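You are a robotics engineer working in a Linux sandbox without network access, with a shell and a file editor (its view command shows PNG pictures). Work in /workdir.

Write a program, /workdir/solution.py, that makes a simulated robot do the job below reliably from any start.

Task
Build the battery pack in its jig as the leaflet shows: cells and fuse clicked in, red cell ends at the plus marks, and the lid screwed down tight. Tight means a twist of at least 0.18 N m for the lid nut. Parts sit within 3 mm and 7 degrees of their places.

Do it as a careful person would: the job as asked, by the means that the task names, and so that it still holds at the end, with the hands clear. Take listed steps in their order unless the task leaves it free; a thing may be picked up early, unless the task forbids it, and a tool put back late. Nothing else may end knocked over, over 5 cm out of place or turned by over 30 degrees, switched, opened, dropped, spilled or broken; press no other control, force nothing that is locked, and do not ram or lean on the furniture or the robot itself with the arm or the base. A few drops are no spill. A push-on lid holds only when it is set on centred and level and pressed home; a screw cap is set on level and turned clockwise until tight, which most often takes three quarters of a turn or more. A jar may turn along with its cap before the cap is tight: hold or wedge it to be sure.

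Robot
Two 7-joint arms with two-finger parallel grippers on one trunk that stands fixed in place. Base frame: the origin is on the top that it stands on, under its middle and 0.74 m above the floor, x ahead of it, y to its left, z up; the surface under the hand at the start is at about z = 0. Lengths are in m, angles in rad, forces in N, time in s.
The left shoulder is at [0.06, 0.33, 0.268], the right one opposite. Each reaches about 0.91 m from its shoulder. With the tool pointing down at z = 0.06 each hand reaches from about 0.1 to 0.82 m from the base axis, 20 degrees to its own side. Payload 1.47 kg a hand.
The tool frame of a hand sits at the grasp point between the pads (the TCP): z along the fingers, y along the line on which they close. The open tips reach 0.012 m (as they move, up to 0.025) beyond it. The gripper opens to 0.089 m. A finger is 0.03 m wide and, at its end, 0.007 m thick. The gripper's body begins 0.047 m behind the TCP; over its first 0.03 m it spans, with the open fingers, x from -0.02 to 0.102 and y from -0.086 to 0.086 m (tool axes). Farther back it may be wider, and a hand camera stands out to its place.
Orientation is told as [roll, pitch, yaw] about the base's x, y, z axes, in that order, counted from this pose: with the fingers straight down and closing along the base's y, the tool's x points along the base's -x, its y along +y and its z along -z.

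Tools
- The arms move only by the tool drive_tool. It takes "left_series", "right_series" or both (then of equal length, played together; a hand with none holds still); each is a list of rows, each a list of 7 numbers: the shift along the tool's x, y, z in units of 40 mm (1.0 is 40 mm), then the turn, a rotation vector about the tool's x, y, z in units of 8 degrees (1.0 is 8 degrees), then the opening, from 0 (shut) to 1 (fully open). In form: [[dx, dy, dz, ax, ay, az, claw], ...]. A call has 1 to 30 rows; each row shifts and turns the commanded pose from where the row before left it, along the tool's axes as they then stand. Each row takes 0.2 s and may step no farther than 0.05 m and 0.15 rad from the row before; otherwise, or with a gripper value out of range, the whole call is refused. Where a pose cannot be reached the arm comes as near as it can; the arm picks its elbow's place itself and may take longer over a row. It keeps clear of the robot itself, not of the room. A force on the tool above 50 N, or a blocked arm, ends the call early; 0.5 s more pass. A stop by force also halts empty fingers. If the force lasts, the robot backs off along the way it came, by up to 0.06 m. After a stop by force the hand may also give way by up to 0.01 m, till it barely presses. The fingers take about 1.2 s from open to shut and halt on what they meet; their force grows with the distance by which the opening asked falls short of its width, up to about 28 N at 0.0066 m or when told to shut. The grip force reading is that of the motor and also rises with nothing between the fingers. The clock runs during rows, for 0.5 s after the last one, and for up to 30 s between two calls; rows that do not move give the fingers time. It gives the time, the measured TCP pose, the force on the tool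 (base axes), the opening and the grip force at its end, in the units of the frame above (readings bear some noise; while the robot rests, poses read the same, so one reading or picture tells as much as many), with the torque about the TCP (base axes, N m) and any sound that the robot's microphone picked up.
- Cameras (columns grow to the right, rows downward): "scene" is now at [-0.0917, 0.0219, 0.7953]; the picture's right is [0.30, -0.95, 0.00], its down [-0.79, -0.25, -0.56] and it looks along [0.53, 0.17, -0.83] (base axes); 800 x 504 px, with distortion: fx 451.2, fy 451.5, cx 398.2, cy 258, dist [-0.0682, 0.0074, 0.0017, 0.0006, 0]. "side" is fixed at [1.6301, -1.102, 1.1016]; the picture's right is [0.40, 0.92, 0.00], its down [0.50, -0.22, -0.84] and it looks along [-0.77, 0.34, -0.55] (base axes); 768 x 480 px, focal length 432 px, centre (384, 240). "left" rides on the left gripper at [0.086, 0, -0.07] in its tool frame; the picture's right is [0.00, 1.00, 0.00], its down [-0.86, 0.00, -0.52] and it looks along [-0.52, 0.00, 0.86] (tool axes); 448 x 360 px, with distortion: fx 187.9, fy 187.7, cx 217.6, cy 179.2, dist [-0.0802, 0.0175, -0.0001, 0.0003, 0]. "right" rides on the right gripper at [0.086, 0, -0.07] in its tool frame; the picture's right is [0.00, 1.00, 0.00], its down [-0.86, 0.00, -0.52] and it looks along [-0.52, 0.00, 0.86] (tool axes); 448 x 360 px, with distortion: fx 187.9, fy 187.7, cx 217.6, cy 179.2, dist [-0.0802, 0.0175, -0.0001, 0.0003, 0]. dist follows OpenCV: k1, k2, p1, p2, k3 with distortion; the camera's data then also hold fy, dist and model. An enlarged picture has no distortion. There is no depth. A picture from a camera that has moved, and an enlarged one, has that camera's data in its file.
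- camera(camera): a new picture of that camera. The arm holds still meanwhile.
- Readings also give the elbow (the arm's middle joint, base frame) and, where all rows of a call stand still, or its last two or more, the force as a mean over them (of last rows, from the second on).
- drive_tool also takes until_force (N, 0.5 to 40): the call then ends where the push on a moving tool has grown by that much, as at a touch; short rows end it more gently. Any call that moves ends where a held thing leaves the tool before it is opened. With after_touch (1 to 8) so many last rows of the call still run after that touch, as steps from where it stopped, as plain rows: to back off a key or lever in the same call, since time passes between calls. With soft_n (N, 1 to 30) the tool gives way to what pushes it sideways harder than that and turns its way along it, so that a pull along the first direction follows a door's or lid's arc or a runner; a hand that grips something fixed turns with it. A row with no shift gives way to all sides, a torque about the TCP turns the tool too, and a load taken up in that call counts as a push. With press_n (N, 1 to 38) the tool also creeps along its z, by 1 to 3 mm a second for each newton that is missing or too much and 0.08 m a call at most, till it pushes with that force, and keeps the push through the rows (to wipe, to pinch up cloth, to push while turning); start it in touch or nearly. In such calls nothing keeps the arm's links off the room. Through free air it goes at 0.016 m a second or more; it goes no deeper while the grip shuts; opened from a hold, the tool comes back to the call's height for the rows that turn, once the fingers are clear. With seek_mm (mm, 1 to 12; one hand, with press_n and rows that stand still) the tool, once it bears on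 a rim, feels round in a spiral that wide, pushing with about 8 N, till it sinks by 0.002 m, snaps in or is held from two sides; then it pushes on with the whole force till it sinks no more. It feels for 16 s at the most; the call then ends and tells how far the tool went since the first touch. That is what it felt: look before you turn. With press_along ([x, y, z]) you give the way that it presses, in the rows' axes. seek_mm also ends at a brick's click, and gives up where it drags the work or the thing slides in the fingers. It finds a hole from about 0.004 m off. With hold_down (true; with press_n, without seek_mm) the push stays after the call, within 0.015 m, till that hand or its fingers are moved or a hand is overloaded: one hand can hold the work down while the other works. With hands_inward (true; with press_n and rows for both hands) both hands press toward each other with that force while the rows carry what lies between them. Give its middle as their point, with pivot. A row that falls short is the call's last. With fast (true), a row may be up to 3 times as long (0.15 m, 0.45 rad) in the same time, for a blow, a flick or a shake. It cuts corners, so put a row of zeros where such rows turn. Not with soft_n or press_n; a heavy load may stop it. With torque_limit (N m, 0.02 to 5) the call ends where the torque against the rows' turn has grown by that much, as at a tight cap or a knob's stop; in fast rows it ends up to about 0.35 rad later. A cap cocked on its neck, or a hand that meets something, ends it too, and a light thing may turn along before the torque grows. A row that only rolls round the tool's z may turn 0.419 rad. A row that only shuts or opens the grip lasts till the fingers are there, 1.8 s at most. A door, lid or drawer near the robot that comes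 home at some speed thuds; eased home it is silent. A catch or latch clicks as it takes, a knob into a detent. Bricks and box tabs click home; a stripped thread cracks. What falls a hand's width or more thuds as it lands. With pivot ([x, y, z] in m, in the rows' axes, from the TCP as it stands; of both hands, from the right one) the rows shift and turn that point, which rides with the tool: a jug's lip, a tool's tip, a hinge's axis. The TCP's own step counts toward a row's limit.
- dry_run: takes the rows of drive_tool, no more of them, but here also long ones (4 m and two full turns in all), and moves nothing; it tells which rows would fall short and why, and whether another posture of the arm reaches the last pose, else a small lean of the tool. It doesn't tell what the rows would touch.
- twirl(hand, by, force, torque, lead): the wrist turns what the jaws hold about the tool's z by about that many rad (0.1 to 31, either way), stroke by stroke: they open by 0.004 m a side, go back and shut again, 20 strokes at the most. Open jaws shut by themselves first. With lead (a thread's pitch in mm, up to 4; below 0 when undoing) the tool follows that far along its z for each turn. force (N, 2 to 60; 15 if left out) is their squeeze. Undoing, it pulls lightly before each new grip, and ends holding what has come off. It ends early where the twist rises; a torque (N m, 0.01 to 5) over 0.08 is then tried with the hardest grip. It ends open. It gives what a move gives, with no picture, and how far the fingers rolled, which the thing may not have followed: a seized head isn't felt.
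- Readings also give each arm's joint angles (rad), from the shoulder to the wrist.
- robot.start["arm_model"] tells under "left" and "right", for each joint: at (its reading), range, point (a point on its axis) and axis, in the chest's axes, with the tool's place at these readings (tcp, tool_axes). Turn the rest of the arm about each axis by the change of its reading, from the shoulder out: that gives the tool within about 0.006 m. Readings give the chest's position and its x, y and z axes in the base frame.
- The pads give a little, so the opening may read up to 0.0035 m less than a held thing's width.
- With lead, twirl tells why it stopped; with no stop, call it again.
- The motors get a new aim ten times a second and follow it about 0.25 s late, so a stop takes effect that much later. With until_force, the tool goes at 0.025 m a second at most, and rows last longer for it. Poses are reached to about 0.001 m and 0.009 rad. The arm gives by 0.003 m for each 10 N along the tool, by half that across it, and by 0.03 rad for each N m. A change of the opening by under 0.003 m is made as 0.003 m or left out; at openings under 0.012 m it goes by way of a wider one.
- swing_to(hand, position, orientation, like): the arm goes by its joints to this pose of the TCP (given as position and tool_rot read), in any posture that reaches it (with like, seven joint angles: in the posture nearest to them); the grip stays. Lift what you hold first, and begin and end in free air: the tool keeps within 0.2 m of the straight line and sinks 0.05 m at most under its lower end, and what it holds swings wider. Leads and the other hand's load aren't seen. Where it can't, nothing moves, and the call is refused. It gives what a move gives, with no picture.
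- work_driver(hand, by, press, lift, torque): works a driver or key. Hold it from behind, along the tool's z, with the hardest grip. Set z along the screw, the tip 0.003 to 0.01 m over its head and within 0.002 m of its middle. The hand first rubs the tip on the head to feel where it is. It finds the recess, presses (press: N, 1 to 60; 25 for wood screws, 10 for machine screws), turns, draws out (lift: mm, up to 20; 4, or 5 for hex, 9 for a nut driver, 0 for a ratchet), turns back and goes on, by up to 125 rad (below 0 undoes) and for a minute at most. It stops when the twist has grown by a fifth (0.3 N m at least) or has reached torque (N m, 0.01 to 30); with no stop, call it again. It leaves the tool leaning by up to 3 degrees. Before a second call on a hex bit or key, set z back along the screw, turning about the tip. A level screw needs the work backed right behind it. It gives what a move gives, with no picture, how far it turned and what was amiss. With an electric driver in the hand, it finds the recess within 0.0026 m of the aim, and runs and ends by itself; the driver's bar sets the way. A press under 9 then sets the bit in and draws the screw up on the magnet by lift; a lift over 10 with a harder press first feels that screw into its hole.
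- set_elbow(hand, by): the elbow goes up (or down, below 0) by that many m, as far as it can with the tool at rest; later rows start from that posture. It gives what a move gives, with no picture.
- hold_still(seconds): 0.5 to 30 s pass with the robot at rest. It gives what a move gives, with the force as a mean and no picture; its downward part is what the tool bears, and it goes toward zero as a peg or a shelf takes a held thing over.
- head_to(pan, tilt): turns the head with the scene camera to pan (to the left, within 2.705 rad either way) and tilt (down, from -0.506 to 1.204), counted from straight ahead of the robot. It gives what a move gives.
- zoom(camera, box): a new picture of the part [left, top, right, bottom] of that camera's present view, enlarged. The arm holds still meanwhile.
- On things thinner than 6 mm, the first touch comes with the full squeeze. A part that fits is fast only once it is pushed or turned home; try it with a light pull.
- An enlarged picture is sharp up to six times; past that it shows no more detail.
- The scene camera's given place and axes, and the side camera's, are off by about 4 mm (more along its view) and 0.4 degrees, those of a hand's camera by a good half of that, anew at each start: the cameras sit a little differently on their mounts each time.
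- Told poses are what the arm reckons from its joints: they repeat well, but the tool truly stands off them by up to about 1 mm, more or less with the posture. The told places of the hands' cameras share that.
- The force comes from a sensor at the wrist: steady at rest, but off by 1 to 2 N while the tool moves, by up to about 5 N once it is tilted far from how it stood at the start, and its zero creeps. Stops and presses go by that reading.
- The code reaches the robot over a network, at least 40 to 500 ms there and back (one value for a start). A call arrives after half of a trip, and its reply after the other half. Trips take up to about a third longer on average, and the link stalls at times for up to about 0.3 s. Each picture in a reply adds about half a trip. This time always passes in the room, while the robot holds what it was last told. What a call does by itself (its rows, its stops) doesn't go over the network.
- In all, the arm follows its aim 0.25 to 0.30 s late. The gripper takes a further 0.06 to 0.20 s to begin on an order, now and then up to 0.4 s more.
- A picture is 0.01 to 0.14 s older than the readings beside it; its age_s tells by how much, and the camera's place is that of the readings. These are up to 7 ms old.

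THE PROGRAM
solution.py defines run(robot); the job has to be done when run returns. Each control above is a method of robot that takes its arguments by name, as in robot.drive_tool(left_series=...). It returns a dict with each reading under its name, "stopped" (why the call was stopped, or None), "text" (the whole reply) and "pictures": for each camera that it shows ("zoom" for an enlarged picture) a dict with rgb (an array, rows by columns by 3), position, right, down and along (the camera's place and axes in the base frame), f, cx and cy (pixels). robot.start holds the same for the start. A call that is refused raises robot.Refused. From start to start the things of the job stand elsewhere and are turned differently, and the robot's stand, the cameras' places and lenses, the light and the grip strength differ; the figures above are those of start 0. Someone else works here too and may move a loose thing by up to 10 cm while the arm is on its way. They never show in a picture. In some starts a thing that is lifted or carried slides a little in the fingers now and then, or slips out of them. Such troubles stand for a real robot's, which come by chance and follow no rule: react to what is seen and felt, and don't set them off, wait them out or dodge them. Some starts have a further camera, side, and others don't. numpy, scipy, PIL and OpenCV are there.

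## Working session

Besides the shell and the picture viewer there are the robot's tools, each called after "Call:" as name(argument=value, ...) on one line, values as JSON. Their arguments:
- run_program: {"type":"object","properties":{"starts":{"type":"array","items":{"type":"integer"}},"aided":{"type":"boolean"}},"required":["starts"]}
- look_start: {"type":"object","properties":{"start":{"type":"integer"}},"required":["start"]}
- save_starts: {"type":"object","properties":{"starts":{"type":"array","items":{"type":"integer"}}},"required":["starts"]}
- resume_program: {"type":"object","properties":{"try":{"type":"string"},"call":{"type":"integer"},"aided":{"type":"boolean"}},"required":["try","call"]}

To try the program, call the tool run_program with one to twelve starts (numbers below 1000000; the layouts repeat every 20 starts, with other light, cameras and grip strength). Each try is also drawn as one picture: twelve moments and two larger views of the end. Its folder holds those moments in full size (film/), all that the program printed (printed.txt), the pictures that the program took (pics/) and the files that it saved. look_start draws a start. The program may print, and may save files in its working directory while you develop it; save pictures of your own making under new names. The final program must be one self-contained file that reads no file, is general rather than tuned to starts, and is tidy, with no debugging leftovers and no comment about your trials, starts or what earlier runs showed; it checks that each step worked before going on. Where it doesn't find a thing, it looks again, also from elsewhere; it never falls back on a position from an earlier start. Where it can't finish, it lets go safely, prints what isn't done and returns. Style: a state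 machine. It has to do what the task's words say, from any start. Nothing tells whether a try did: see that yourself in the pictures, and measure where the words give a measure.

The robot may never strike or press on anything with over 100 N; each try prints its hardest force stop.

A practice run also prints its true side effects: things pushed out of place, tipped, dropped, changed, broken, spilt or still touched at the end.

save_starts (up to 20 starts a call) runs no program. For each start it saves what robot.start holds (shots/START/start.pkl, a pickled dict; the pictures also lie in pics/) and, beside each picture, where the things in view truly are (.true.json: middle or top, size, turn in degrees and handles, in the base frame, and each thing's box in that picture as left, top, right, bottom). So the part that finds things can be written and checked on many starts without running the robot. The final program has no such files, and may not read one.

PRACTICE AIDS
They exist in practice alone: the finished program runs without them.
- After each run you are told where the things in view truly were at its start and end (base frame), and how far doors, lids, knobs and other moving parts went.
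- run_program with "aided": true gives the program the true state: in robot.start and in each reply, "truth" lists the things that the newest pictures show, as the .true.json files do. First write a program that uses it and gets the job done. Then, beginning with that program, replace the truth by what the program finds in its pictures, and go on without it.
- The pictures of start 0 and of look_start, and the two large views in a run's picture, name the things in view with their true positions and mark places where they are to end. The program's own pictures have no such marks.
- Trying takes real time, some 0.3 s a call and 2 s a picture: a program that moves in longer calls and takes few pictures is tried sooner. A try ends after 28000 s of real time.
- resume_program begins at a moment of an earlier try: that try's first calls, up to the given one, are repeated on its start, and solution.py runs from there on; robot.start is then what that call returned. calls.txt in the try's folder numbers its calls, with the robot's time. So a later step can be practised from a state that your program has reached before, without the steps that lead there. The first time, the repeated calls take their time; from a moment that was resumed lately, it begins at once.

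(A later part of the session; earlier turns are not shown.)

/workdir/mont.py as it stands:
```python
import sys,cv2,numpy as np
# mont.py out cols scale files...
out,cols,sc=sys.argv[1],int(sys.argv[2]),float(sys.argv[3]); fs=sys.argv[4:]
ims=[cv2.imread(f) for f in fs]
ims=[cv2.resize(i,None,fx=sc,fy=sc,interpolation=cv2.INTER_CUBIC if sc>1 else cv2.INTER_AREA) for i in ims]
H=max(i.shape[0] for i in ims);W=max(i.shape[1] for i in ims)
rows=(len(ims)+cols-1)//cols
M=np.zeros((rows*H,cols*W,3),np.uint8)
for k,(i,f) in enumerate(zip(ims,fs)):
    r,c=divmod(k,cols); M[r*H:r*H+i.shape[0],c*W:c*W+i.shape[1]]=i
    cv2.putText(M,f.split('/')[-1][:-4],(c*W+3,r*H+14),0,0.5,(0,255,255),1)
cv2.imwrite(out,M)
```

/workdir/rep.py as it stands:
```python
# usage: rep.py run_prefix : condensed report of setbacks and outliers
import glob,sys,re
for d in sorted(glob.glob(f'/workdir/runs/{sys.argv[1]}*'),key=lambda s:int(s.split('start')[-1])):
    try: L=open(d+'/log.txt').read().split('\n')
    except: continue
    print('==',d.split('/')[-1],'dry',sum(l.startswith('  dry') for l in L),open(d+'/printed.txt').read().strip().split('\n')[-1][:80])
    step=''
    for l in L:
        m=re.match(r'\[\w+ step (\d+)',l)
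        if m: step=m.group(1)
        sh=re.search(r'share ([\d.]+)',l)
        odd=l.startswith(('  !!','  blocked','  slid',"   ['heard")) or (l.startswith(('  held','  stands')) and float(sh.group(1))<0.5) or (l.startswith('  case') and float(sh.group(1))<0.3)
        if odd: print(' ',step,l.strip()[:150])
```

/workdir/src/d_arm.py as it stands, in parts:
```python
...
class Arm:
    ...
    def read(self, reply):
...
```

Call:
run_program(starts=[1,2,3,4,5,6])

```text
start 1: the program ran to its end; ended at 1250 s after 631 calls; force stops 0; side effects: none; picture: runs/022_start1/film.png
truly, at the start (base frame, m): protection board middle [0.232, 0.105, 0.023], turned 180.0 degrees; output module middle [0.213, 0.185, 0.019], turned -180.0 degrees; battery case lid middle [0.487, 0.3, 0.031], turned -180.0 degrees; pack cell middle [0.747, 0.334, 0.017], turned -90.0 degrees; pack cell middle [0.747, 0.297, 0.017], turned 90.0 degrees; pack cell middle [0.747, 0.26, 0.017], turned 90.0 degrees; pack cell middle [0.747, 0.223, 0.017], turned -90.0 degrees; pack cell middle [0.747, 0.186, 0.017], turned 90.0 degrees; pack cell middle [0.747, 0.149, 0.017], turned -90.0 degrees; pack cell middle [0.747, 0.112, 0.017], turned -90.0 degrees; pack cell middle [0.747, 0.075, 0.017], turned 90.0 degrees; lid nut middle [0.242, 0.33, 0.016], turned -180.0 degrees; lid nut middle [0.18, 0.33, 0.016], turned -180.0 degrees; lid nut middle [0.242, 0.265, 0.016], turned -180.0 degrees; lid nut middle [0.18, 0.265, 0.016], turned -180.0 degrees; battery pack leaflet middle [0.514, -0.098, 0.133], turned -174.0 degrees
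truly, at the end (base frame, m): protection board middle [0.349, 0.15, 0.024], turned -180.0 degrees; output module middle [0.303, 0.151, 0.023], turned -180.0 degrees; battery case lid middle [0.478, 0.15, 0.05], turned 180.0 degrees; pack cell middle [0.384, 0.15, 0.024], turned 180.0 degrees; pack cell middle [0.417, 0.15, 0.023], turned -180.0 degrees; pack cell middle [0.45, 0.15, 0.023], turned 179.0 degrees; pack cell middle [0.483, 0.15, 0.023], turned 180.0 degrees; pack cell middle [0.549, 0.15, 0.023], turned 180.0 degrees; pack cell middle [0.615, 0.15, 0.023], turned -180.0 degrees; pack cell middle [0.582, 0.15, 0.024], turned 180.0 degrees; pack cell middle [0.516, 0.15, 0.023], turned 180.0 degrees; pack fuse middle [0.32, 0.171, 0.024], turned 180.0 degrees; lid nut middle [0.653, 0.116, 0.045], turned 149.0 degrees; lid nut middle [0.301, 0.116, 0.045], turned 144.0 degrees; lid nut middle [0.301, 0.184, 0.045], turned 139.0 degrees; lid nut middle [0.653, 0.184, 0.045], turned -139.0 degrees
The pack is built.
clock 1249.6 calls 631 pictures 74

start 2: the program ran to its end; ended at 889 s after 666 calls; force stops 1, the hardest at 50 N; side effects: none; picture: runs/022_start2/film.png
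truly, at the start (base frame, m): protection board middle [0.232, 0.105, 0.023], turned 180.0 degrees; output module middle [0.213, 0.185, 0.019], turned -180.0 degrees; battery case lid middle [0.487, 0.3, 0.031], turned -180.0 degrees; pack cell middle [0.747, 0.334, 0.017], turned -90.0 degrees; pack cell middle [0.747, 0.297, 0.017], turned 90.0 degrees; pack cell middle [0.747, 0.26, 0.017], turned 90.0 degrees; pack cell middle [0.747, 0.223, 0.017], turned -90.0 degrees; pack cell middle [0.747, 0.186, 0.017], turned 90.0 degrees; pack cell middle [0.747, 0.149, 0.017], turned -90.0 degrees; pack cell middle [0.747, 0.112, 0.017], turned -90.0 degrees; pack cell middle [0.747, 0.075, 0.017], turned 90.0 degrees; pack fuse middle [0.167, 0.105, 0.02], turned -180.0 degrees; lid nut middle [0.242, 0.33, 0.016], turned -180.0 degrees; lid nut middle [0.18, 0.33, 0.016], turned -180.0 degrees; lid nut middle [0.242, 0.265, 0.016], turned -180.0 degrees; lid nut middle [0.18, 0.265, 0.016], turned -180.0 degrees
truly, at the end (base frame, m): protection board middle [0.351, 0.15, 0.024], turned 180.0 degrees; output module middle [0.305, 0.15, 0.023], turned 179.0 degrees; battery case lid middle [0.48, 0.149, 0.05], turned 180.0 degrees; pack cell middle [0.386, 0.15, 0.024], turned 180.0 degrees; pack cell middle [0.419, 0.15, 0.023], turned 180.0 degrees; pack cell middle [0.452, 0.15, 0.024], turned 180.0 degrees; pack cell middle [0.518, 0.15, 0.023], turned -180.0 degrees; pack cell middle [0.551, 0.149, 0.024], turned 180.0 degrees; pack cell middle [0.617, 0.149, 0.024], turned 180.0 degrees; pack cell middle [0.584, 0.149, 0.024], turned 180.0 degrees; pack cell middle [0.485, 0.15, 0.023], turned 180.0 degrees; pack fuse middle [0.322, 0.171, 0.024], turned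 -180.0 degrees; lid nut middle [0.243, 0.33, 0.016], turned -180.0 degrees; lid nut middle [0.181, 0.33, 0.016], turned -180.0 degrees; lid nut middle [0.249, 0.267, 0.018], turned 176.0 degrees; lid nut middle [0.181, 0.265, 0.016], turned -180.0 degrees
step 7: the cell slipped out of the fingers
step 12: the lid slipped out of the fingers
step 13: the hand did not get where it should: stopped in row 1 (left hand): the force on the tool passed its limit at 50 N (the readings are from after the stop); the commanded pose is now the measured one
step 13: the case is not where it was
step 13: the case is not where it was
step 13: it found no way there; nothing moved
step 13: it found no way there; nothing moved
dev stop
clock 861.3 calls 666 pictures 88

start 3: the program ran to its end; ended at 597 s after 356 calls; force stops 0; side effects: bp case was pushed out of place; picture: runs/022_start3/film.png
truly, at the start (base frame, m): protection board middle [0.232, 0.105, 0.023], turned 180.0 degrees; output module middle [0.213, 0.185, 0.019], turned -180.0 degrees; battery case lid middle [0.487, 0.3, 0.031], turned -180.0 degrees; pack cell middle [0.747, 0.334, 0.017], turned -90.0 degrees; pack cell middle [0.747, 0.297, 0.017], turned 90.0 degrees; pack cell middle [0.747, 0.26, 0.017], turned 90.0 degrees; pack cell middle [0.747, 0.223, 0.017], turned -90.0 degrees; pack cell middle [0.747, 0.186, 0.017], turned 90.0 degrees; pack cell middle [0.747, 0.149, 0.017], turned -90.0 degrees; pack cell middle [0.747, 0.112, 0.017], turned -90.0 degrees; pack cell middle [0.747, 0.075, 0.017], turned 90.0 degrees; lid nut middle [0.242, 0.33, 0.016], turned -180.0 degrees; lid nut middle [0.18, 0.33, 0.016], turned -180.0 degrees; lid nut middle [0.242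, 0.265, 0.016], turned -180.0 degrees; lid nut middle [0.18, 0.265, 0.016], turned -180.0 degrees; battery pack leaflet middle [0.44, -0.091, 0.133], turned 178.0 degrees
truly, at the end (base frame, m): protection board middle [0.233, 0.105, 0.023], turned -180.0 degrees; output module middle [0.214, 0.185, 0.019], turned -180.0 degrees; battery case lid middle [0.488, 0.3, 0.031], turned -180.0 degrees; pack cell middle [0.748, 0.334, 0.017], turned -90.0 degrees; pack cell middle [0.748, 0.297, 0.017], turned 90.0 degrees; pack cell middle [0.748, 0.261, 0.017], turned 90.0 degrees; pack cell middle [0.745, 0.044, 0.026], turned 90.0 degrees; pack cell middle [0.745, 0.011, 0.024], turned 90.0 degrees; pack cell middle [0.745, -0.055, 0.019], turned 90.0 degrees; pack cell middle [0.745, -0.022, 0.022], turned 91.0 degrees; pack cell middle [0.744, 0.077, 0.03], turned 90.0 degrees; pack fuse middle [0.168, 0.105, 0.02], turned -180.0 degrees; lid nut middle [0.243, 0.33, 0.016], turned -180.0 degrees; lid nut middle [0.181, 0.33, 0.016], turned -180.0 degrees; lid nut middle [0.243, 0.265, 0.016], turned -180.0 degrees; lid nut middle [0.181, 0.265, 0.016], turned -180.0 degrees
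step 1: the hand did not get where it should: 
step 5: the case is not where it was
step 5: the case is not where it was
step 5: the case is not where it was
step 5: it found no way there; nothing moved
step 5: it found no way there; nothing moved
step 5: the case is not where it was
dev stop
clock 596.2 calls 356 pictures 53

start 4: the program ran to its end; ended at 551 s after 271 calls; force stops 0; side effects: bp cell5 is still touched; picture: runs/022_start4/film.png
truly, at the start (base frame, m): protection board middle [0.232, 0.105, 0.023], turned 180.0 degrees; output module middle [0.213, 0.185, 0.019], turned -180.0 degrees; battery case lid middle [0.487, 0.3, 0.031], turned -180.0 degrees; pack cell middle [0.747, 0.334, 0.017], turned -90.0 degrees; pack cell middle [0.747, 0.297, 0.017], turned 90.0 degrees; pack cell middle [0.747, 0.26, 0.017], turned 90.0 degrees; pack cell middle [0.747, 0.223, 0.017], turned -90.0 degrees; pack cell middle [0.747, 0.186, 0.017], turned 90.0 degrees; pack cell middle [0.747, 0.149, 0.017], turned -90.0 degrees; pack cell middle [0.747, 0.112, 0.017], turned -90.0 degrees; pack cell middle [0.747, 0.075, 0.017], turned 90.0 degrees; pack fuse middle [0.167, 0.105, 0.02], turned -180.0 degrees; lid nut middle [0.242, 0.33, 0.016], turned -180.0 degrees; lid nut middle [0.18, 0.33, 0.016], turned -180.0 degrees; lid nut middle [0.242, 0.265, 0.016], turned -180.0 degrees; lid nut middle [0.18, 0.265, 0.016], turned -180.0 degrees
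truly, at the end (base frame, m): protection board middle [0.233, 0.105, 0.023], turned 180.0 degrees; output module middle [0.215, 0.185, 0.019], turned 180.0 degrees; battery case lid middle [0.488, 0.299, 0.031], turned 180.0 degrees; pack cell middle [0.748, 0.334, 0.017], turned -90.0 degrees; pack cell middle [0.748, 0.297, 0.017], turned 90.0 degrees; pack cell middle [0.748, 0.26, 0.017], turned 90.0 degrees; pack cell middle [0.748, 0.223, 0.017], turned -90.0 degrees; pack cell middle [0.748, 0.186, 0.017], turned 90.0 degrees; pack cell middle [0.714, 0.131, 0.017], turned 90.0 degrees; pack cell middle [0.749, 0.112, 0.017], turned -90.0 degrees; pack cell middle [0.748, 0.075, 0.017], turned 90.0 degrees; pack fuse middle [0.168, 0.105, 0.02], turned 180.0 degrees; lid nut middle [0.243, 0.33, 0.016], turned 180.0 degrees; lid nut middle [0.181, 0.33, 0.016], turned 180.0 degrees; lid nut middle [0.243, 0.265, 0.016], turned 180.0 degrees; lid nut middle [0.181, 0.265, 0.016], turned 180.0 degrees
step 1: the cell slipped out of the fingers
step 1: the hand did not get where it should: 
step 1: the hand did not get where it should: 
step 1: it found no way there; nothing moved
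step 1: it found no way there; nothing moved
step 1: the hand did not get where it should: 
step 1: the fingers met something over the cell
dev stop
clock 551.0 calls 271 pictures 45

start 5: the program ran to its end; ended at 647 s after 436 calls; force stops 1, the hardest at 50 N; side effects: bp case was pushed out of place; bp cell0 is still touched; picture: runs/022_start5/film.png
truly, at the start (base frame, m): protection board middle [0.232, 0.105, 0.023], turned -180.0 degrees; output module middle [0.213, 0.185, 0.019], turned -180.0 degrees; battery case lid middle [0.487, 0.3, 0.031], turned -180.0 degrees; pack cell middle [0.747, 0.335, 0.017], turned -90.0 degrees; pack cell middle [0.747, 0.298, 0.017], turned 90.0 degrees; pack cell middle [0.747, 0.261, 0.017], turned 90.0 degrees; pack cell middle [0.747, 0.224, 0.017], turned -90.0 degrees; pack cell middle [0.747, 0.187, 0.017], turned 90.0 degrees; pack cell middle [0.747, 0.15, 0.017], turned -90.0 degrees; pack cell middle [0.747, 0.113, 0.017], turned -90.0 degrees; pack cell middle [0.747, 0.076, 0.017], turned 90.0 degrees; pack fuse middle [0.167, 0.105, 0.02], turned -180.0 degrees; lid nut middle [0.242, 0.33, 0.016], turned -180.0 degrees; lid nut middle [0.18, 0.33, 0.016], turned -180.0 degrees; lid nut middle [0.242, 0.265, 0.016], turned -180.0 degrees; lid nut middle [0.18, 0.265, 0.016], turned -180.0 degrees
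truly, at the end (base frame, m): protection board middle [0.233, 0.105, 0.023], turned -180.0 degrees; output module middle [0.214, 0.185, 0.019], turned -180.0 degrees; battery case lid middle [0.487, 0.3, 0.031], turned -180.0 degrees; pack cell middle [0.754, 0.143, 0.048], turned 89.0 degrees; pack cell middle [0.752, 0.108, 0.031], turned 89.0 degrees; pack cell middle [0.748, 0.261, 0.017], turned 90.0 degrees; pack cell middle [0.751, 0.042, 0.026], turned 89.0 degrees; pack cell middle [0.75, 0.009, 0.023], turned 89.0 degrees; pack cell middle [0.748, -0.057, 0.019], turned 88.0 degrees; pack cell middle [0.749, -0.024, 0.021], turned 89.0 degrees; pack cell middle [0.751, 0.075, 0.029], turned 89.0 degrees; pack fuse middle [0.168, 0.105, 0.02], turned -180.0 degrees; lid nut middle [0.242, 0.33, 0.016], turned -180.0 degrees; lid nut middle [0.18, 0.33, 0.016], turned -180.0 degrees; lid nut middle [0.242, 0.265, 0.016], turned -180.0 degrees; lid nut middle [0.18, 0.265, 0.016], turned -180.0 degrees
step 5: the hand did not get where it should: 
step 7: the fingers did not close on the cell
step 7: the fingers met something over the cell
step 7: the hand did not get where it should: 
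step 7: the hand did not get where it should: 
step 7: it found no way there; nothing moved
step 7: the case is not where it was
dev stop
clock 646.8 calls 436 pictures 59

start 6: the program ran to its end; ended at 1182 s after 715 calls; force stops 0; side effects: none; picture: runs/022_start6/film.png
truly, at the start (base frame, m): protection board middle [0.232, 0.105, 0.023], turned 180.0 degrees; output module middle [0.213, 0.185, 0.019], turned -180.0 degrees; battery case lid middle [0.487, 0.3, 0.031], turned -180.0 degrees; pack cell middle [0.747, 0.334, 0.017], turned -90.0 degrees; pack cell middle [0.747, 0.297, 0.017], turned 90.0 degrees; pack cell middle [0.747, 0.26, 0.017], turned 90.0 degrees; pack cell middle [0.747, 0.223, 0.017], turned -90.0 degrees; pack cell middle [0.747, 0.186, 0.017], turned 90.0 degrees; pack cell middle [0.747, 0.149, 0.017], turned -90.0 degrees; pack cell middle [0.747, 0.112, 0.017], turned -90.0 degrees; pack cell middle [0.747, 0.075, 0.017], turned 90.0 degrees; lid nut middle [0.242, 0.33, 0.016], turned -180.0 degrees; lid nut middle [0.18, 0.33, 0.016], turned -180.0 degrees; lid nut middle [0.242, 0.265, 0.016], turned -180.0 degrees; lid nut middle [0.18, 0.265, 0.016], turned -180.0 degrees; battery pack leaflet middle [0.445, -0.105, 0.133], turned -173.0 degrees
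truly, at the end (base frame, m): protection board middle [0.35, 0.149, 0.024], turned 180.0 degrees; output module middle [0.304, 0.149, 0.023], turned -180.0 degrees; battery case lid middle [0.477, 0.149, 0.05], turned 180.0 degrees; pack cell middle [0.385, 0.149, 0.024], turned 180.0 degrees; pack cell middle [0.418, 0.149, 0.023], turned -180.0 degrees; pack cell middle [0.451, 0.149, 0.023], turned -180.0 degrees; pack cell middle [0.517, 0.149, 0.023], turned 180.0 degrees; pack cell middle [0.583, 0.149, 0.023], turned -180.0 degrees; pack cell middle [0.616, 0.149, 0.023], turned -180.0 degrees; pack cell middle [0.55, 0.149, 0.023], turned 180.0 degrees; pack cell middle [0.484, 0.149, 0.024], turned 180.0 degrees; pack fuse middle [0.321, 0.17, 0.025], turned -180.0 degrees; lid nut middle [0.242, 0.33, 0.016], turned -180.0 degrees; lid nut middle [0.18, 0.33, 0.016], turned -180.0 degrees; lid nut middle [0.302, 0.183, 0.046], turned -13.0 degrees; lid nut middle [0.18, 0.265, 0.016], turned -180.0 degrees
step 11: the output module is not where it was
step 11: the output module is not where it was
step 13: the nut is not in its seat
step 13: the nut is not in its seat
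step 13: the nut did not get tight
step 13: it found no way there; nothing moved
step 13: it found no way there; nothing moved
dev stop
clock 1182.0 calls 715 pictures 98
```

```bash
cd /workdir; python3 rep.py 022
```

```text
== 022_start1 dry 0 clock 1249.6 calls 631 pictures 74
== 022_start2 dry 0 clock 861.3 calls 666 pictures 88
  7 !! pick Setback('the cell slipped out of the fingers') call 280 [742. 297.  83.]
  11 blocked 5.2:1 5.2:7 [0.3 0. ]
  11 blocked 5.1:0 5.1:6 [ 0.7 -0.5]
  11 blocked 5.1:1 5.0:6 [ 0.3 -0.5]
  12 !! carry Setback('the lid slipped out of the fingers') call 542 [484. 232.  96.]
  13 !! insert Setback('the hand did not get where it should: stopped in row 1 (left hand): the force on the tool passed its limit at 50 N (the readings ar
  13 case [0.6 2.1 0.5 0.3] share 0.19
  13 !! survey Setback('the case is not where it was') call 651 [170. 148. 234.]
  13 case [ 0.2  1.5 -0.2  0.2] share 0.24
  13 !! survey Setback('the case is not where it was') call 664 [170. 184. 194.]
  13 !! survey Refused('it found no way there; nothing moved') call 665 [170. 184. 194.]
  13 !! survey Refused('it found no way there; nothing moved') call 666 [170. 184. 194.]
== 022_start3 dry 0 clock 596.2 calls 356 pictures 53
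  1 blocked 9.3:1 8.0:1 6.2:1 5.7:4 5.8:6 5.8:10 5.6:13 5.7:16 5.5:17 5.2:21 5.2:24 5.1:27 3.5:27 1.6:27 -0.7:27 -1.9:28 -3.2:29 -3.2:32 -3.2:36 -3.3:39 -
  1 !! insert Setback('the hand did not get where it should: ') call 69 [614. 158.  48.]
  5 blocked 9.8:-0 9.1:0 7.3:2 6.6:4 5.3:5 3.8:5 2.1:7 2.0:10 1.9:15 1.8:20 1.6:22 -0.1:24 -2.5:22 -3.1:26 -3.7:27 -4.3:30 [ 0.9 -1.4]
  5 held [ 1.2  0.1  0.2 -0.1 -1.4] share 0.16
  5 slid [ -5.3   0.2   8.8 -17.2  -1.8] share 0.47
  5 case [ 0.4 -2.9  1.1  5.9] share 0.22
  5 !! align Setback('the case is not where it was') call 309 [484. 146.  58.]
  5 case [ 0.3  0.2  0.  -0.4] share 0.01
  5 !! survey Setback('the case is not where it was') call 328 [170. 147. 234.]
  5 case [-0.5  0.1 -0.1 -0. ] share 0.00
  5 !! survey Setback('the case is not where it was') call 341 [170. 185. 194.]
  5 !! survey Refused('it found no way there; nothing moved') call 342 [170. 185. 194.]
  5 !! survey Refused('it found no way there; nothing moved') call 343 [170. 185. 194.]
  5 case [ 0.3  0.1  0.  -0.2] share 0.01
  5 !! survey Setback('the case is not where it was') call 356 [170. 148. 234.]
== 022_start4 dry 0 clock 551.0 calls 271 pictures 45
  1 !! carry Setback('the cell slipped out of the fingers') call 36 [709. 152.  83.]
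  1 blocked 9.8:0 8.7:0 7.5:2 7.5:5 7.4:9 7.4:13 7.3:17 7.3:19 7.1:22 7.1:25 7.1:29 7.0:33 7.0:36 7.0:40 6.9:44 [ 1.6 -0.4]
  1 !! insert Setback('the hand did not get where it should: ') call 92 [615. 175.  53.]
  1 blocked 10.0:0 9.2:1 7.3:2 6.8:4 6.6:7 6.5:10 6.4:12 6.4:15 6.3:19 6.3:23 6.2:25 6.2:28 6.3:32 6.3:35 6.2:37 6.2:40 6.2:44 [ 1.5 -0.3]
  1 !! insert Setback('the hand did not get where it should: ') call 151 [616. 166.  49.]
  1 !! survey Refused('it found no way there; nothing moved') call 167 [699. 133. 164.]
  1 !! survey Refused('it found no way there; nothing moved') call 169 [699. 133. 164.]
  1 blocked 9.8:-0 8.2:0 7.9:4 7.9:6 7.8:10 7.8:14 7.8:16 7.7:18 7.7:22 7.8:26 7.7:30 7.7:33 7.7:35 7.5:39 7.4:43 [ 1.5 -0.6]
  1 !! insert Setback('the hand did not get where it should: ') call 221 [616. 179.  50.]
  1 !! pick Setback('the fingers met something over the cell') call 271 [746. 112.  53.]
== 022_start5 dry 20 clock 646.8 calls 436 pictures 59
  5 blocked 9.8:1 7.6:0 6.3:2 5.8:6 5.4:8 3.2:8 2.3:9 2.3:12 2.3:17 1.7:20 1.6:23 1.5:27 -1.3:25 -2.6:26 -4.5:26 [ 1. -1.]
  5 held [ 0.1  0.1  0.  -0.1 -0.3] share 0.12
  5 slid [ 2.300e+00  0.000e+00  6.000e-01 -1.767e+02 -1.000e-01] share 0.44
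  5 blocked 9.5:0 8.1:-0 6.0:-0 4.4:-0 1.9:-0 0.8:-0 -0.4:-0 -1.9:2 -2.0:6 -2.3:10 -2.5:15 -2.6:17 -2.7:22 -3.9:25 -3.9:30 -3.9:35 -3.9:40 -4.0:45 [ 0.6 -
  5 !! insert Setback('the hand did not get where it should: ') call 231 [483. 148.  58.]
  7 !! pick Setback('the fingers did not close on the cell') call 354 [755. 335.  35.]
  7 !! pick Setback('the fingers met something over the cell') call 384 [745. 322.  52.]
  7 !! recover Setback('the hand did not get where it should: ') call 387 [745. 321. 121.]
  7 !! recover Setback('the hand did not get where it should: ') call 390 [744. 324. 143.]
  7 !! survey Refused('it found no way there; nothing moved') call 392 [744. 324. 143.]
  7 case [ 0.9  1.2  1.3 -1.7] share 0.21
  7 !! align Setback('the case is not where it was') call 436 [745. 144.  67.]
== 022_start6 dry 0 clock 1182.0 calls 715 pictures 98
  3 blocked 14.2:1 14.1:5 [0.3 0.1]
  11 !! approach Setback('the output module is not where it was') call 401 [636. 114.  84.]
  11 !! approach Setback('the output module is not where it was') call 422 [630. 117.  82.]
  13 stands [-0.6  0.1  6.8] share 0.08
  13 !! tighten Setback('the nut is not in its seat') call 545 [308. 184. 104.]
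  13 case [-1.4  0.3  0.   1.8] share 0.28
  13 blocked 6.1:0 4.7:-0 2.1:0 0.6:0 0.3:3 -3.3:0 -4.5:1 [-0.4  0.2]
  13 stands [ 0.2 -0.4  0.5] share 0.22
  13 !! tighten Setback('the nut is not in its seat') call 613 [302. 183.  97.]
  13 blocked 5.8:0 4.6:0 2.2:0 0.2:0 -1.4:0 -2.9:0 -5.2:0 [ 0.1 -0.2]
  13 blocked 6.2:0 3.9:0 2.3:0 0.5:0 0.4:3 -3.2:0 -4.7:0 [0.2 0.2]
  13 !! tighten Setback('the nut did not get tight') call 711 [302. 184.  99.]
  13 !! survey Refused('it found no way there; nothing moved') call 714 [302. 184. 165.]
  13 !! survey Refused('it found no way there; nothing moved') call 715 [302. 184. 165.]
```

```bash
cd /workdir; sed -n '/approach step 1/,$p' runs/022_start4/log.txt | grep -v "spot [2457]" | head -42 | cut -c1-150; ls runs/022_start4/out/*.jpg | xargs -n1 basename | tr '\n' ' '; python3 mont.py tmp/m.png 4 1.0 runs/022_start4/out/0{08,09,14,15,16,17,18,19}*.jpg
```

```text
[approach step 1 t=20 call 15]
  spot 3 score 0.95 share 0.72 at [747.6 151.1  18.1] [ 0. -0.  0.]
  picked [-0.1 -0.1 -0.4] gap 18.4 q [ 0.3  0.9 -0.   1.3 -0.   0.8  0.3]
  !! carry Setback('the cell slipped out of the fingers') call 36 [709. 152.  83.]
[recover step 1 t=81 call 36]
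[survey step 1 t=86 call 39]
  spot 3 score 0.97 share 0.59 at [746.9 335.9  15.9] [-0.  0.  0.]
  spot 3 score 0.96 share 0.62 at [746.9 224.5  15.2] [-0. -0.  0.]
  spot 3 score 0.93 share 0.64 at [747.1 261.7  15.8] [  0.  -0. 180.]
  spot 3 score 0.92 share 0.69 at [747.4 299.   15.2] [ -0.   0. 180.]
  spot 3 score 0.92 share 0.64 at [747.1 187.2  15.9] [  -0.    0. -179.]
  spot 3 score 0.90 share 0.61 at [746.9  75.7  16.3] [  -0.   -0. -180.]
  spot 3 score 0.82 share 0.51 at [746.8 112.8  15.4] [0. 0. 0.]
  spot 3 score 0.87 share 0.47 at [711.8 131.6  16.5] [0. 0. 2.]
[approach step 1 t=104 call 52]
  spot 3 score 0.96 share 0.56 at [712.6 132.5  16.6] [ 0. -0.  2.]
  picked [ 0.1  0.4 -0.2] gap 18.4 q [ 0.4  0.7 -0.1  1.7 -0.2  0.4  0.5]
  held [  0.1  -0.1   0.1 -22.1  -0.8] share 0.84
  case [ 0.6  0.9 -0.3 -2.7] share 0.73
  blocked 9.8:0 8.7:0 7.5:2 7.5:5 7.4:9 7.4:13 7.3:17 7.3:19 7.1:22 7.1:25 7.1:29 7.0:33 7.0:36 7.0:40 6.9:44 [ 1.6 -0.4]
  !! insert Setback('the hand did not get where it should: ') call 92 [615. 175.  53.]
[recover step 1 t=195 call 92]
[survey step 1 t=212 call 100]
  spot 3 score 0.95 share 0.73 at [747.9 261.2  15.4] [   0.   -0. -180.]
  spot 3 score 0.94 share 0.67 at [747.9 186.7  15.2] [  0.   0. 180.]
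  spot 3 score 0.93 share 0.70 at [747.7 298.3  15.8] [ -0.  -0. 180.]
  spot 3 score 0.92 share 0.72 at [747.5 224.   15.5] [-0. -0. -0.]
  spot 3 score 0.87 share 0.58 at [747.6 335.6  15.6] [-0.  0.  0.]
  spot 3 score 0.84 share 0.58 at [712.  131.7  16.7] [-0. -0.  1.]
  spot 3 score 0.95 share 0.58 at [747.1 112.5  15.8] [0. 0. 0.]
  spot 3 score 0.28 share 0.52 at [747.9  74.4  14.4] [  0.  -0. 180.]
  spot 3 score 0.24 share 0.17 at [745.9  75.8   7.4] [  0.  -0. 163.]
[approach step 1 t=228 call 113]
  spot 3 score 0.93 share 0.54 at [714.1 132.4  18.1] [-0.  0.  1.]
  picked [-0.2 -0.  -0.2] gap 18.1 q [ 0.4  0.9 -0.1  1.2  0.1  1.   0.3]
  held [-1.4 -0.  -1.   1.5 -1.3] share 0.91
  case [ 0.7  0.4  0.2 -0.4] share 0.66
  blocked 10.0:0 9.2:1 7.3:2 6.8:4 6.6:7 6.5:10 6.4:12 6.4:15 6.3:19 6.3:23 6.2:25 6.2:28 6.3:32 6.3:35 6.2:37 6.2:40 6.2:44 [ 1.5 -0.3]
  !! insert Setback('the hand did not get where it should: ') call 151 [616. 166.  49.]
[recover step 1 t=315 call 151]
[survey step 1 t=340 call 166]
  !! survey Refused('it found no way there; nothing moved') call 167 [699. 133. 164.]
000_s1_survey.jpg 001_s1_survey.jpg 002_s1_survey.jpg 003_s1_survey.jpg 004_s1_survey.jpg 005_s1_survey.jpg 006_s1_approach.jpg 007_s1_approach.jpg 008_s1_survey.jpg 009_s1_survey.jpg 010_s1_survey.jpg 011_s1_survey.jpg 012_s1_survey.jpg 013_s1_survey.jpg 014_s1_approach.jpg 015_s1_approach.jpg 016_s1_align.jpg 017_s1_survey.jpg 018_s1_survey.jpg 019_s1_survey.jpg 020_s1_survey.jpg 021_s1_survey.jpg 022_s1_survey.jpg 023_s1_approach.jpg 024_s1_approach.jpg 025_s1_align.jpg 026_s1_survey.jpg 027_s1_survey.jpg 028_s1_survey.jpg 029_s1_survey.jpg 030_s1_survey.jpg 031_s1_survey.jpg 032_s1_approach.jpg 033_s1_approach.jpg 034_s1_align.jpg 035_s1_survey.jpg 036_s1_survey.jpg 037_s1_survey.jpg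 038_s1_survey.jpg 039_s1_survey.jpg 040_s1_survey.jpg 041_s1_approach.jpg 042_s1_approach.jpg 043_s1_approach.jpg 044_s1_approach.jpg 
```

```bash
cd /workdir; python3 mont.py tmp/m.png 4 1.0 runs/022_start4/out/0{08,14,15,16,23,24,25,34}*.jpg; sed -n 75,100p runs/022_start4/calls.txt | tr '\n' ';'
```

```text
75 168.7 s zoom;76 170.1 s drive_tool;77 172.6 s drive_tool;78 173.9 s drive_tool;79 175.2 s drive_tool;80 176.5 s drive_tool;81 177.9 s drive_tool;82 179.2 s drive_tool;83 180.6 s drive_tool;84 182.0 s drive_tool;85 183.4 s drive_tool;86 184.7 s drive_tool;87 186.0 s drive_tool;88 187.3 s drive_tool;89 188.6 s drive_tool;90 189.9 s drive_tool;91 191.3 s drive_tool;92 194.6 s drive_tool;93 196.4 s drive_tool;94 200.3 s drive_tool;95 202.6 s drive_tool;96 203.7 s drive_tool;97 206.4 s drive_tool;98 207.8 s drive_tool;99 209.8 s drive_tool;100 211.6 s drive_tool;
```

View /workdir/tmp/m.png

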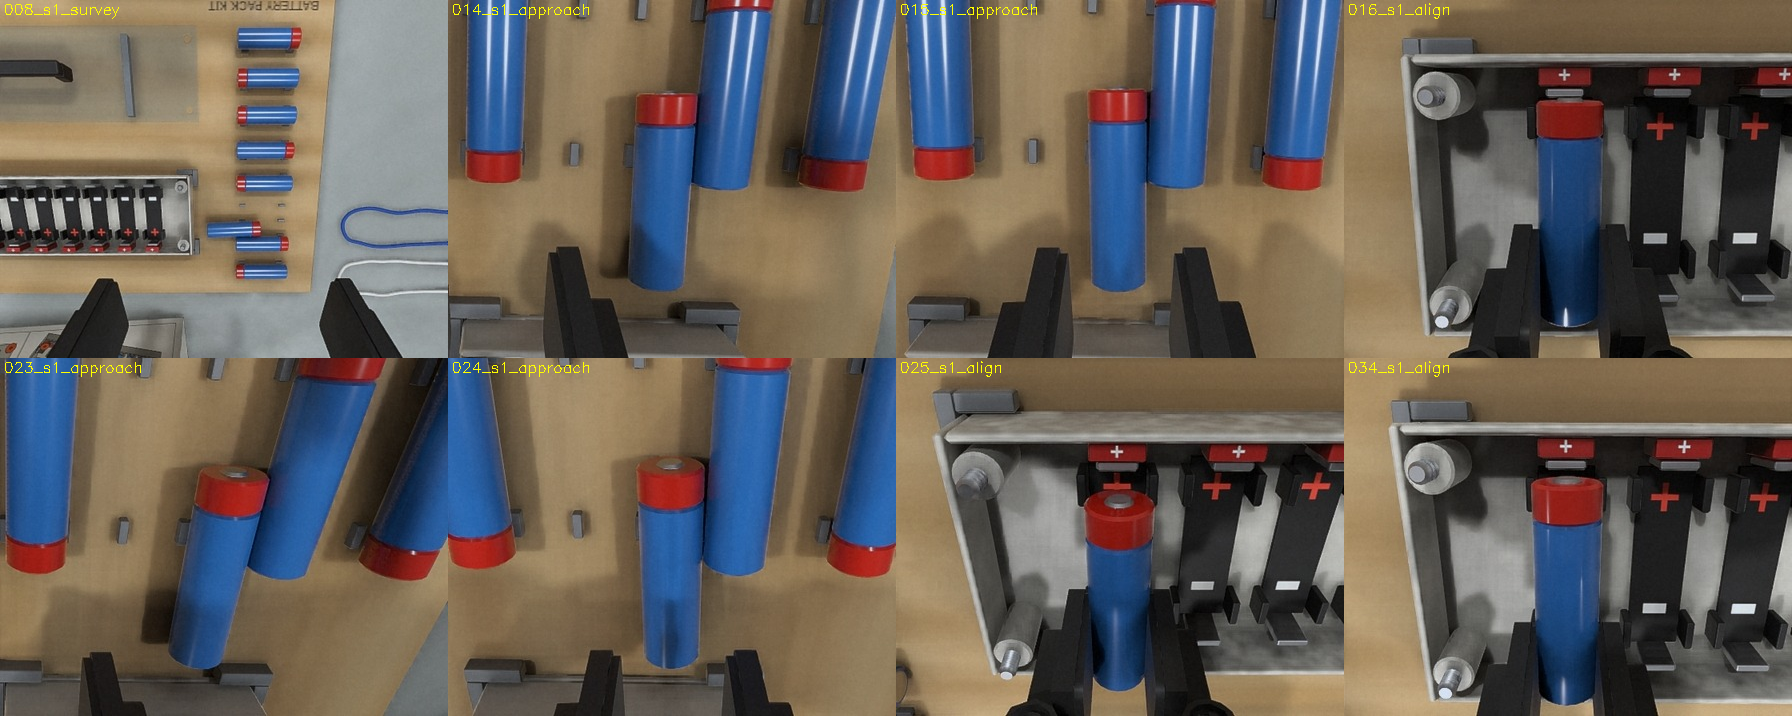

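```bash
cd /workdir; for s in 3 5; do grep -E "^\[|  in |blocked|held|stands|picked" runs/022_start$s/log.txt | sed -n '1,34p' | cut -c1-220 | sed 's/ gap.*//' ; done; grep -h "  in " runs/022_start{1,2,6}/log.txt | cut -c1-150
```

```text
[survey step 1 t=4 call 1]
[approach step 1 t=20 call 15]
  picked [ 0.  -0.4 -0.5]
  held [-0.5 -0.1 -1.2  1.9  1. ] share 0.83
  blocked 9.3:1 8.0:1 6.2:1 5.7:4 5.8:6 5.8:10 5.6:13 5.7:16 5.5:17 5.2:21 5.2:24 5.1:27 3.5:27 1.6:27 -0.7:27 -1.9:28 -3.2:29 -3.2:32 -3.2:36 -3.3:39 -3.3:41 -3.3:43 [ 2.2 -1.1]
[recover step 1 t=128 call 69]
[survey step 1 t=151 call 82]
[approach step 1 t=169 call 95]
  picked [-0.2  0.  -0.4]
  held [-1.  -0.1 -2.7 -8.6 -2.2] share 0.83
  in 10.4:0 8.7:1 7.9:3 7.4:5 6.6:6 5.0:6 3.2:7 1.3:7 [ 0.7 -0.5] True
  stands [0.2 0.2 0.4] share 0.68
[approach step 2 t=258 call 136]
  picked [-0.3  0.2 -0.1]
  held [ -0.7  -0.   -0.7 -14.3   1.3] share 0.83
  in 9.3:0 7.2:0 6.9:2 6.2:5 5.6:6 4.7:9 3.3:8 -0.2:6 [-0. -0.] True
  stands [0.9 0.1 1.7] share 0.68
[approach step 3 t=312 call 173]
  picked [-0.3  0.3 -0. ]
  held [ 0.9  0.1 -1.1  0.1 -3.3] share 0.77
  in 9.4:0 7.3:0 6.8:3 6.0:5 5.1:6 3.1:5 1.8:6 1.5:10 0.7:12 0.0:16 -0.7:16 -2.8:16 [ 0.9 -0.7] True
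  stands [-0.2  0.3  0.4] share 0.70
[approach step 4 t=379 call 221]
  picked [0.6 0.2 0.8]
  held [-0.3 -0.   0.  -1.8  0. ] share 0.84
  in 9.6:-0 7.7:0 7.3:2 6.8:4 5.8:7 4.8:9 4.8:11 4.7:15 -0.3:10 [0.6 0.1] True
  stands [ 0.   0.  -0.1] share 0.66
[approach step 5 t=442 call 266]
  picked [0.2 0.3 0.5]
  held [ 0.5  0.1 -0.9  0.5 -0.5] share 0.75
  blocked 9.8:-0 9.1:0 7.3:2 6.6:4 5.3:5 3.8:5 2.1:7 2.0:10 1.9:15 1.8:20 1.6:22 -0.1:24 -2.5:22 -3.1:26 -3.7:27 -4.3:30 [ 0.9 -1.4]
  held [ 1.2  0.1  0.2 -0.1 -1.4] share 0.16
[recover step 5 t=504 call 309]
[survey step 5 t=518 call 315]
[survey step 1 t=3 call 1]
[approach step 1 t=17 call 15]
  picked [-0.2  0.3 -0.3]
  held [-0.9  0.2 -1.1 -0.   3.7] share 0.84
  in 10.3:0 8.2:-0 7.4:2 6.9:4 5.9:5 4.1:5 1.7:4 1.7:7 1.0:10 0.9:13 -0.2:14 -1.8:14 [0.8 0.2] True
  stands [0.9 0.2 2.3] share 0.73
[approach step 2 t=101 call 57]
  picked [-0.3  0.6 -0.4]
  held [-0.9  0.2 -1.6 -2.   1.8] share 0.80
  in 9.8:0 8.3:0 7.8:2 6.3:6 5.4:7 5.1:9 2.4:6 -1.1:4 [-0.1 -0.4] True
  stands [0.1 0.1 0.1] share 0.70
[approach step 3 t=146 call 93]
  picked [-0.5  0.2  0.1]
  held [-0.  -0.1  0.3  0.1  3.5] share 0.80
  in 9.3:-0 8.4:-0 7.0:2 6.4:4 5.9:6 3.5:5 0.6:3 [ 0.3 -0. ] True
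  stands [ 0.1  0.2 -0.5] share 0.74
[approach step 4 t=192 call 131]
  picked [ 0.3 -0.2  0. ]
  held [0.1 0.2 0.5 2.5 4.7] share 0.83
  in 10.2:0 8.8:0 6.9:2 6.0:4 5.3:6 3.5:5 1.1:4 [ 0.2 -0.1] True
  stands [-0.1  0.1  0.5] share 0.69
[approach step 5 t=236 call 166]
  picked [-0.1  0.   0.1]
  held [ 2.  -0.  -2.3 11.8  2.2] share 0.78
  blocked 9.8:1 7.6:0 6.3:2 5.8:6 5.4:8 3.2:8 2.3:9 2.3:12 2.3:17 1.7:20 1.6:23 1.5:27 -1.3:25 -2.6:26 -4.5:26 [ 1. -1.]
  held [ 0.1  0.1  0.  -0.1 -0.3] share 0.12
  blocked 9.5:0 8.1:-0 6.0:-0 4.4:-0 1.9:-0 0.8:-0 -0.4:-0 -1.9:2 -2.0:6 -2.3:10 -2.5:15 -2.6:17 -2.7:22 -3.9:25 -3.9:30 -3.9:35 -3.9:40 -4.0:45 [ 0.6 -0.4]
[recover step 5 t=317 call 231]
[survey step 5 t=332 call 237]
[approach step 5 t=346 call 250]
  picked [-0.5  0.1  0. ]
  held [-0.1 -0.1  1.4 -0.6 -0.6] share 0.83
  in 10.6:0 8.6:1 6.9:1 5.3:1 5.0:2 4.1:5 3.3:6 2.5:6 -1.2:4 [ 0.1 -1.2] True
  stands [-1.   0.2 -1.9] share 0.70
  in 9.6:0 7.8:1 7.4:3 6.3:5 5.2:6 5.2:8 1.7:5 0.4:6 [0.2 0.1] True
  in 10.5:-0 7.9:-0 7.3:1 6.6:3 5.8:5 4.1:5 1.6:6 1.6:8 0.6:10 -0.2:14 -0.3:16 -1.3:16 [ 0.8 -0.1] True
  in 9.5:0 8.7:0 7.3:2 6.8:4 6.0:7 3.7:6 1.8:8 0.7:7 [0.2 0. ] True
  in 9.3:0 8.3:-0 6.9:2 6.1:4 5.4:5 3.2:5 0.4:4 [ 0.3 -0.3] True
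  in 10.0:-0 7.9:-0 7.4:1 6.9:4 5.7:7 3.9:5 0.9:3 [ 0.2 -0. ] True
  in 9.8:0 8.6:0 7.0:3 6.5:5 5.5:7 3.5:5 2.2:8 0.1:8 [ 0.3 -0.3] True
  in 9.5:0 7.2:-0 6.8:1 6.0:4 5.4:8 3.6:6 1.5:8 -0.5:6 [ 0.4 -0.2] True
  in 10.0:0 8.2:0 7.5:3 6.4:6 6.4:9 3.0:5 2.2:8 0.6:10 [-0.1  0.2] True
  in 3.0:0 0.5:-0 -0.4:-0 -0.7:8 [ 0.2 -0.2] False
  in 8.7:1 7.4:4 6.9:7 5.9:11 5.1:13 4.3:15 4.1:20 1.0:16 [ 0.9 -1.4] True
  in 2.4:0 0.7:0 0.4:4 [-0.4 -0.2] False
  in 3.1:-0 1.6:-0 -0.3:-0 -1.2:1 -2.3:5 [ 0.5 -0.7] False
  in 6.5:0 3.7:-2 3.6:4 [-0.7  0.2] False
  in 4.5:-2 4.5:2 4.5:6 [0.5 0.1] False
  in 5.3:-1 4.1:0 4.1:4 [0.1 0.3] False
  in 5.3:-0 3.8:2 3.8:7 [-0.4  0. ] False
  in 9.8:0 7.9:0 7.6:2 6.8:4 5.2:6 5.1:7 2.7:5 0.8:6 0.7:9 0.6:13 [ 0.6 -0.2] True
  in 9.7:0 8.5:0 7.0:2 6.7:5 5.9:6 3.4:5 0.4:4 [0.5 0. ] True
  in 9.9:0 8.3:-0 6.8:1 6.0:3 5.3:6 4.0:6 0.9:3 0.7:7 [-0.1  0.1] True
  in 10.2:0 9.1:0 7.0:2 6.7:4 6.1:7 5.0:8 4.9:11 1.2:6 [ 0.8 -0. ] True
  in 10.1:0 7.6:-0 7.2:3 6.6:6 4.9:6 2.1:4 2.1:9 -0.0:9 [ 0.3 -0.3] True
  in 14.3:1 12.5:0 11.4:0 8.4:0 7.2:1 6.3:4 5.3:6 4.0:7 1.1:3 [ 0.1 -0.1] True
  in 10.4:-0 8.9:0 7.6:1 6.4:4 4.8:5 3.8:6 1.4:6 1.4:9 1.2:13 0.9:17 -0.9:17 -2.7:18 [ 0.3 -0.2] True
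  in 9.4:0 7.4:1 7.0:3 6.1:5 5.0:7 2.2:5 0.7:5 [-0.  -0.3] True
  in 2.5:-0 1.4:-0 -0.0:2 -0.1:8 [0.5 0.1] False
  in 9.3:-0 7.3:1 6.6:3 5.2:5 4.8:9 4.2:11 3.3:14 1.1:12 -0.7:12 [ 0.6 -0.7] True
  in 2.9:-1 2.2:1 0.4:1 -1.0:2 -1.1:8 [-0.7  0.2] False
  in 5.3:-0 3.5:0 1.2:0 -0.4:0 -2.3:-0 -3.3:1 -3.3:6 [ 0.2 -0.5] False
  in 5.5:0 5.4:3 5.2:6 [ 1.6 -0.7] False
  in 9.2:-0 8.1:0 7.1:3 6.4:5 5.6:6 4.2:6 1.0:4 [-0.1 -0.3] True
  in 9.2:0 8.2:-0 7.0:1 6.2:4 5.7:5 3.7:5 1.3:4 0.7:6 0.5:10 0.3:12 0.1:15 -2.1:17 [ 0.8 -0.3] True
  in 9.6:0 8.6:0 6.8:2 6.3:4 5.3:6 3.7:5 0.9:3 [0.1 0.2] True
  in 9.5:-0 8.5:-0 7.3:2 6.9:5 6.0:7 4.1:7 1.9:6 1.8:8 0.4:10 0.3:15 0.2:17 -2.2:16 [ 0.6 -0.1] True
  in 9.6:0 8.5:1 7.1:3 6.4:5 5.6:6 3.8:6 0.8:4 [-0.1  0. ] True
  in 9.6:-0 8.0:0 6.9:3 6.5:5 5.1:6 5.1:10 1.3:4 [0.4 0.4] True
  in 10.3:-0 9.2:-0 7.2:0 6.4:4 5.8:7 4.8:8 4.8:13 1.3:8 -0.2:8 [ 0.4 -0. ] True
  in 9.5:-0 7.5:1 6.8:3 5.3:4 4.4:6 2.2:4 0.7:6 [ 0.4 -0.2] True
  in 2.0:0 0.6:0 -0.3:5 [ 0.5 -0. ] False
  in 8.5:-0 7.1:0 5.9:3 4.9:6 4.0:9 3.0:11 0.7:9 [-0.1 -0.4] True
  in 2.5:0 1.2:1 -0.1:2 -0.1:7 [-1.  -0.4] False
  in 2.5:0 0.8:-0 -0.7:1 -2.3:3 -2.6:6 [ 0.7 -0.5] False
  in 5.5:-1 5.2:3 5.2:10 [ 0.2 -0.4] False
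  in 5.8:0 3.6:0 2.6:0 0.2:0 0.3:6 [ 0.4 -0.3] False
  in 5.7:0 4.0:0 1.4:1 0.9:2 0.8:6 [ 0.2 -0.2] False
```

```bash
cd /workdir; grep -n zoom runs/022_start5/calls.txt | sed -n '22,30p' | tr '\n' ';'; ls runs/022_start5/out/*s5*.jpg | xargs -n1 basename | tr '\n' ' '; ls shots/0/pics 2>/dev/null| head; python3 -c "
import json,glob
f=glob.glob('/workdir/shots/*/pics/*left.true.json')[0]; print(open(f).read()[:600])"; python3 mont.py tmp/m.png 4 1.0 runs/022_start5/out/02[2-5]*.jpg runs/022_start3/out/00[6-8]*.jpg runs/022_start3/out/033*.jpg
```

```text
165:165 234.8 s zoom;169:169 240.1 s zoom;171:171 241.5 s zoom;187:187 263.0 s zoom;206:206 286.4 s zoom;240:240 336.2 s zoom;242:242 338.3 s zoom;244:244 340.3 s zoom;246:246 342.4 s zoom;022_s5_approach.jpg 023_s5_approach.jpg 024_s5_align.jpg 025_s5_align.jpg 026_s5_survey.jpg 027_s5_survey.jpg 028_s5_survey.jpg 029_s5_survey.jpg 030_s5_survey.jpg 031_s5_survey.jpg 032_s5_approach.jpg 033_s5_approach.jpg 034_s5_align.jpg 035_s5_verify.jpg 000_left.json
000_left.png
000_left.true.json
000_right.json
000_right.png
000_right.true.json
000_scene.json
000_scene.png
000_scene.true.json
000_side.json
{"time_s": 0.0, "things": [{"name": "protection board", "centre": [0.232, 0.105, 0.023], "size": [0.03, 0.06, 0.015], "yaw": 180.0, "tilt": 0, "foot_top_z": [0.015, 0.03]}, {"name": "output module", "centre": [0.213, 0.185, 0.019], "size": [0.027, 0.018, 0.021], "yaw": -180.0, "tilt": 0, "foot_top_z": [0.008, 0.029]}, {"name": "battery case lid", "centre": [0.487, 0.3, 0.031], "size": [0.372, 0.092, 0.03], "yaw": -180.0, "tilt": 0, "foot_top_z": [0.016, 0.046], "box": [66, 39, 166, 224]}, {"name": "pack cell", "centre": [0.747, 0.334, 0.017], "size": [0.018, 0.065, 0.018], "yaw": -90.0, "tilt"
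```

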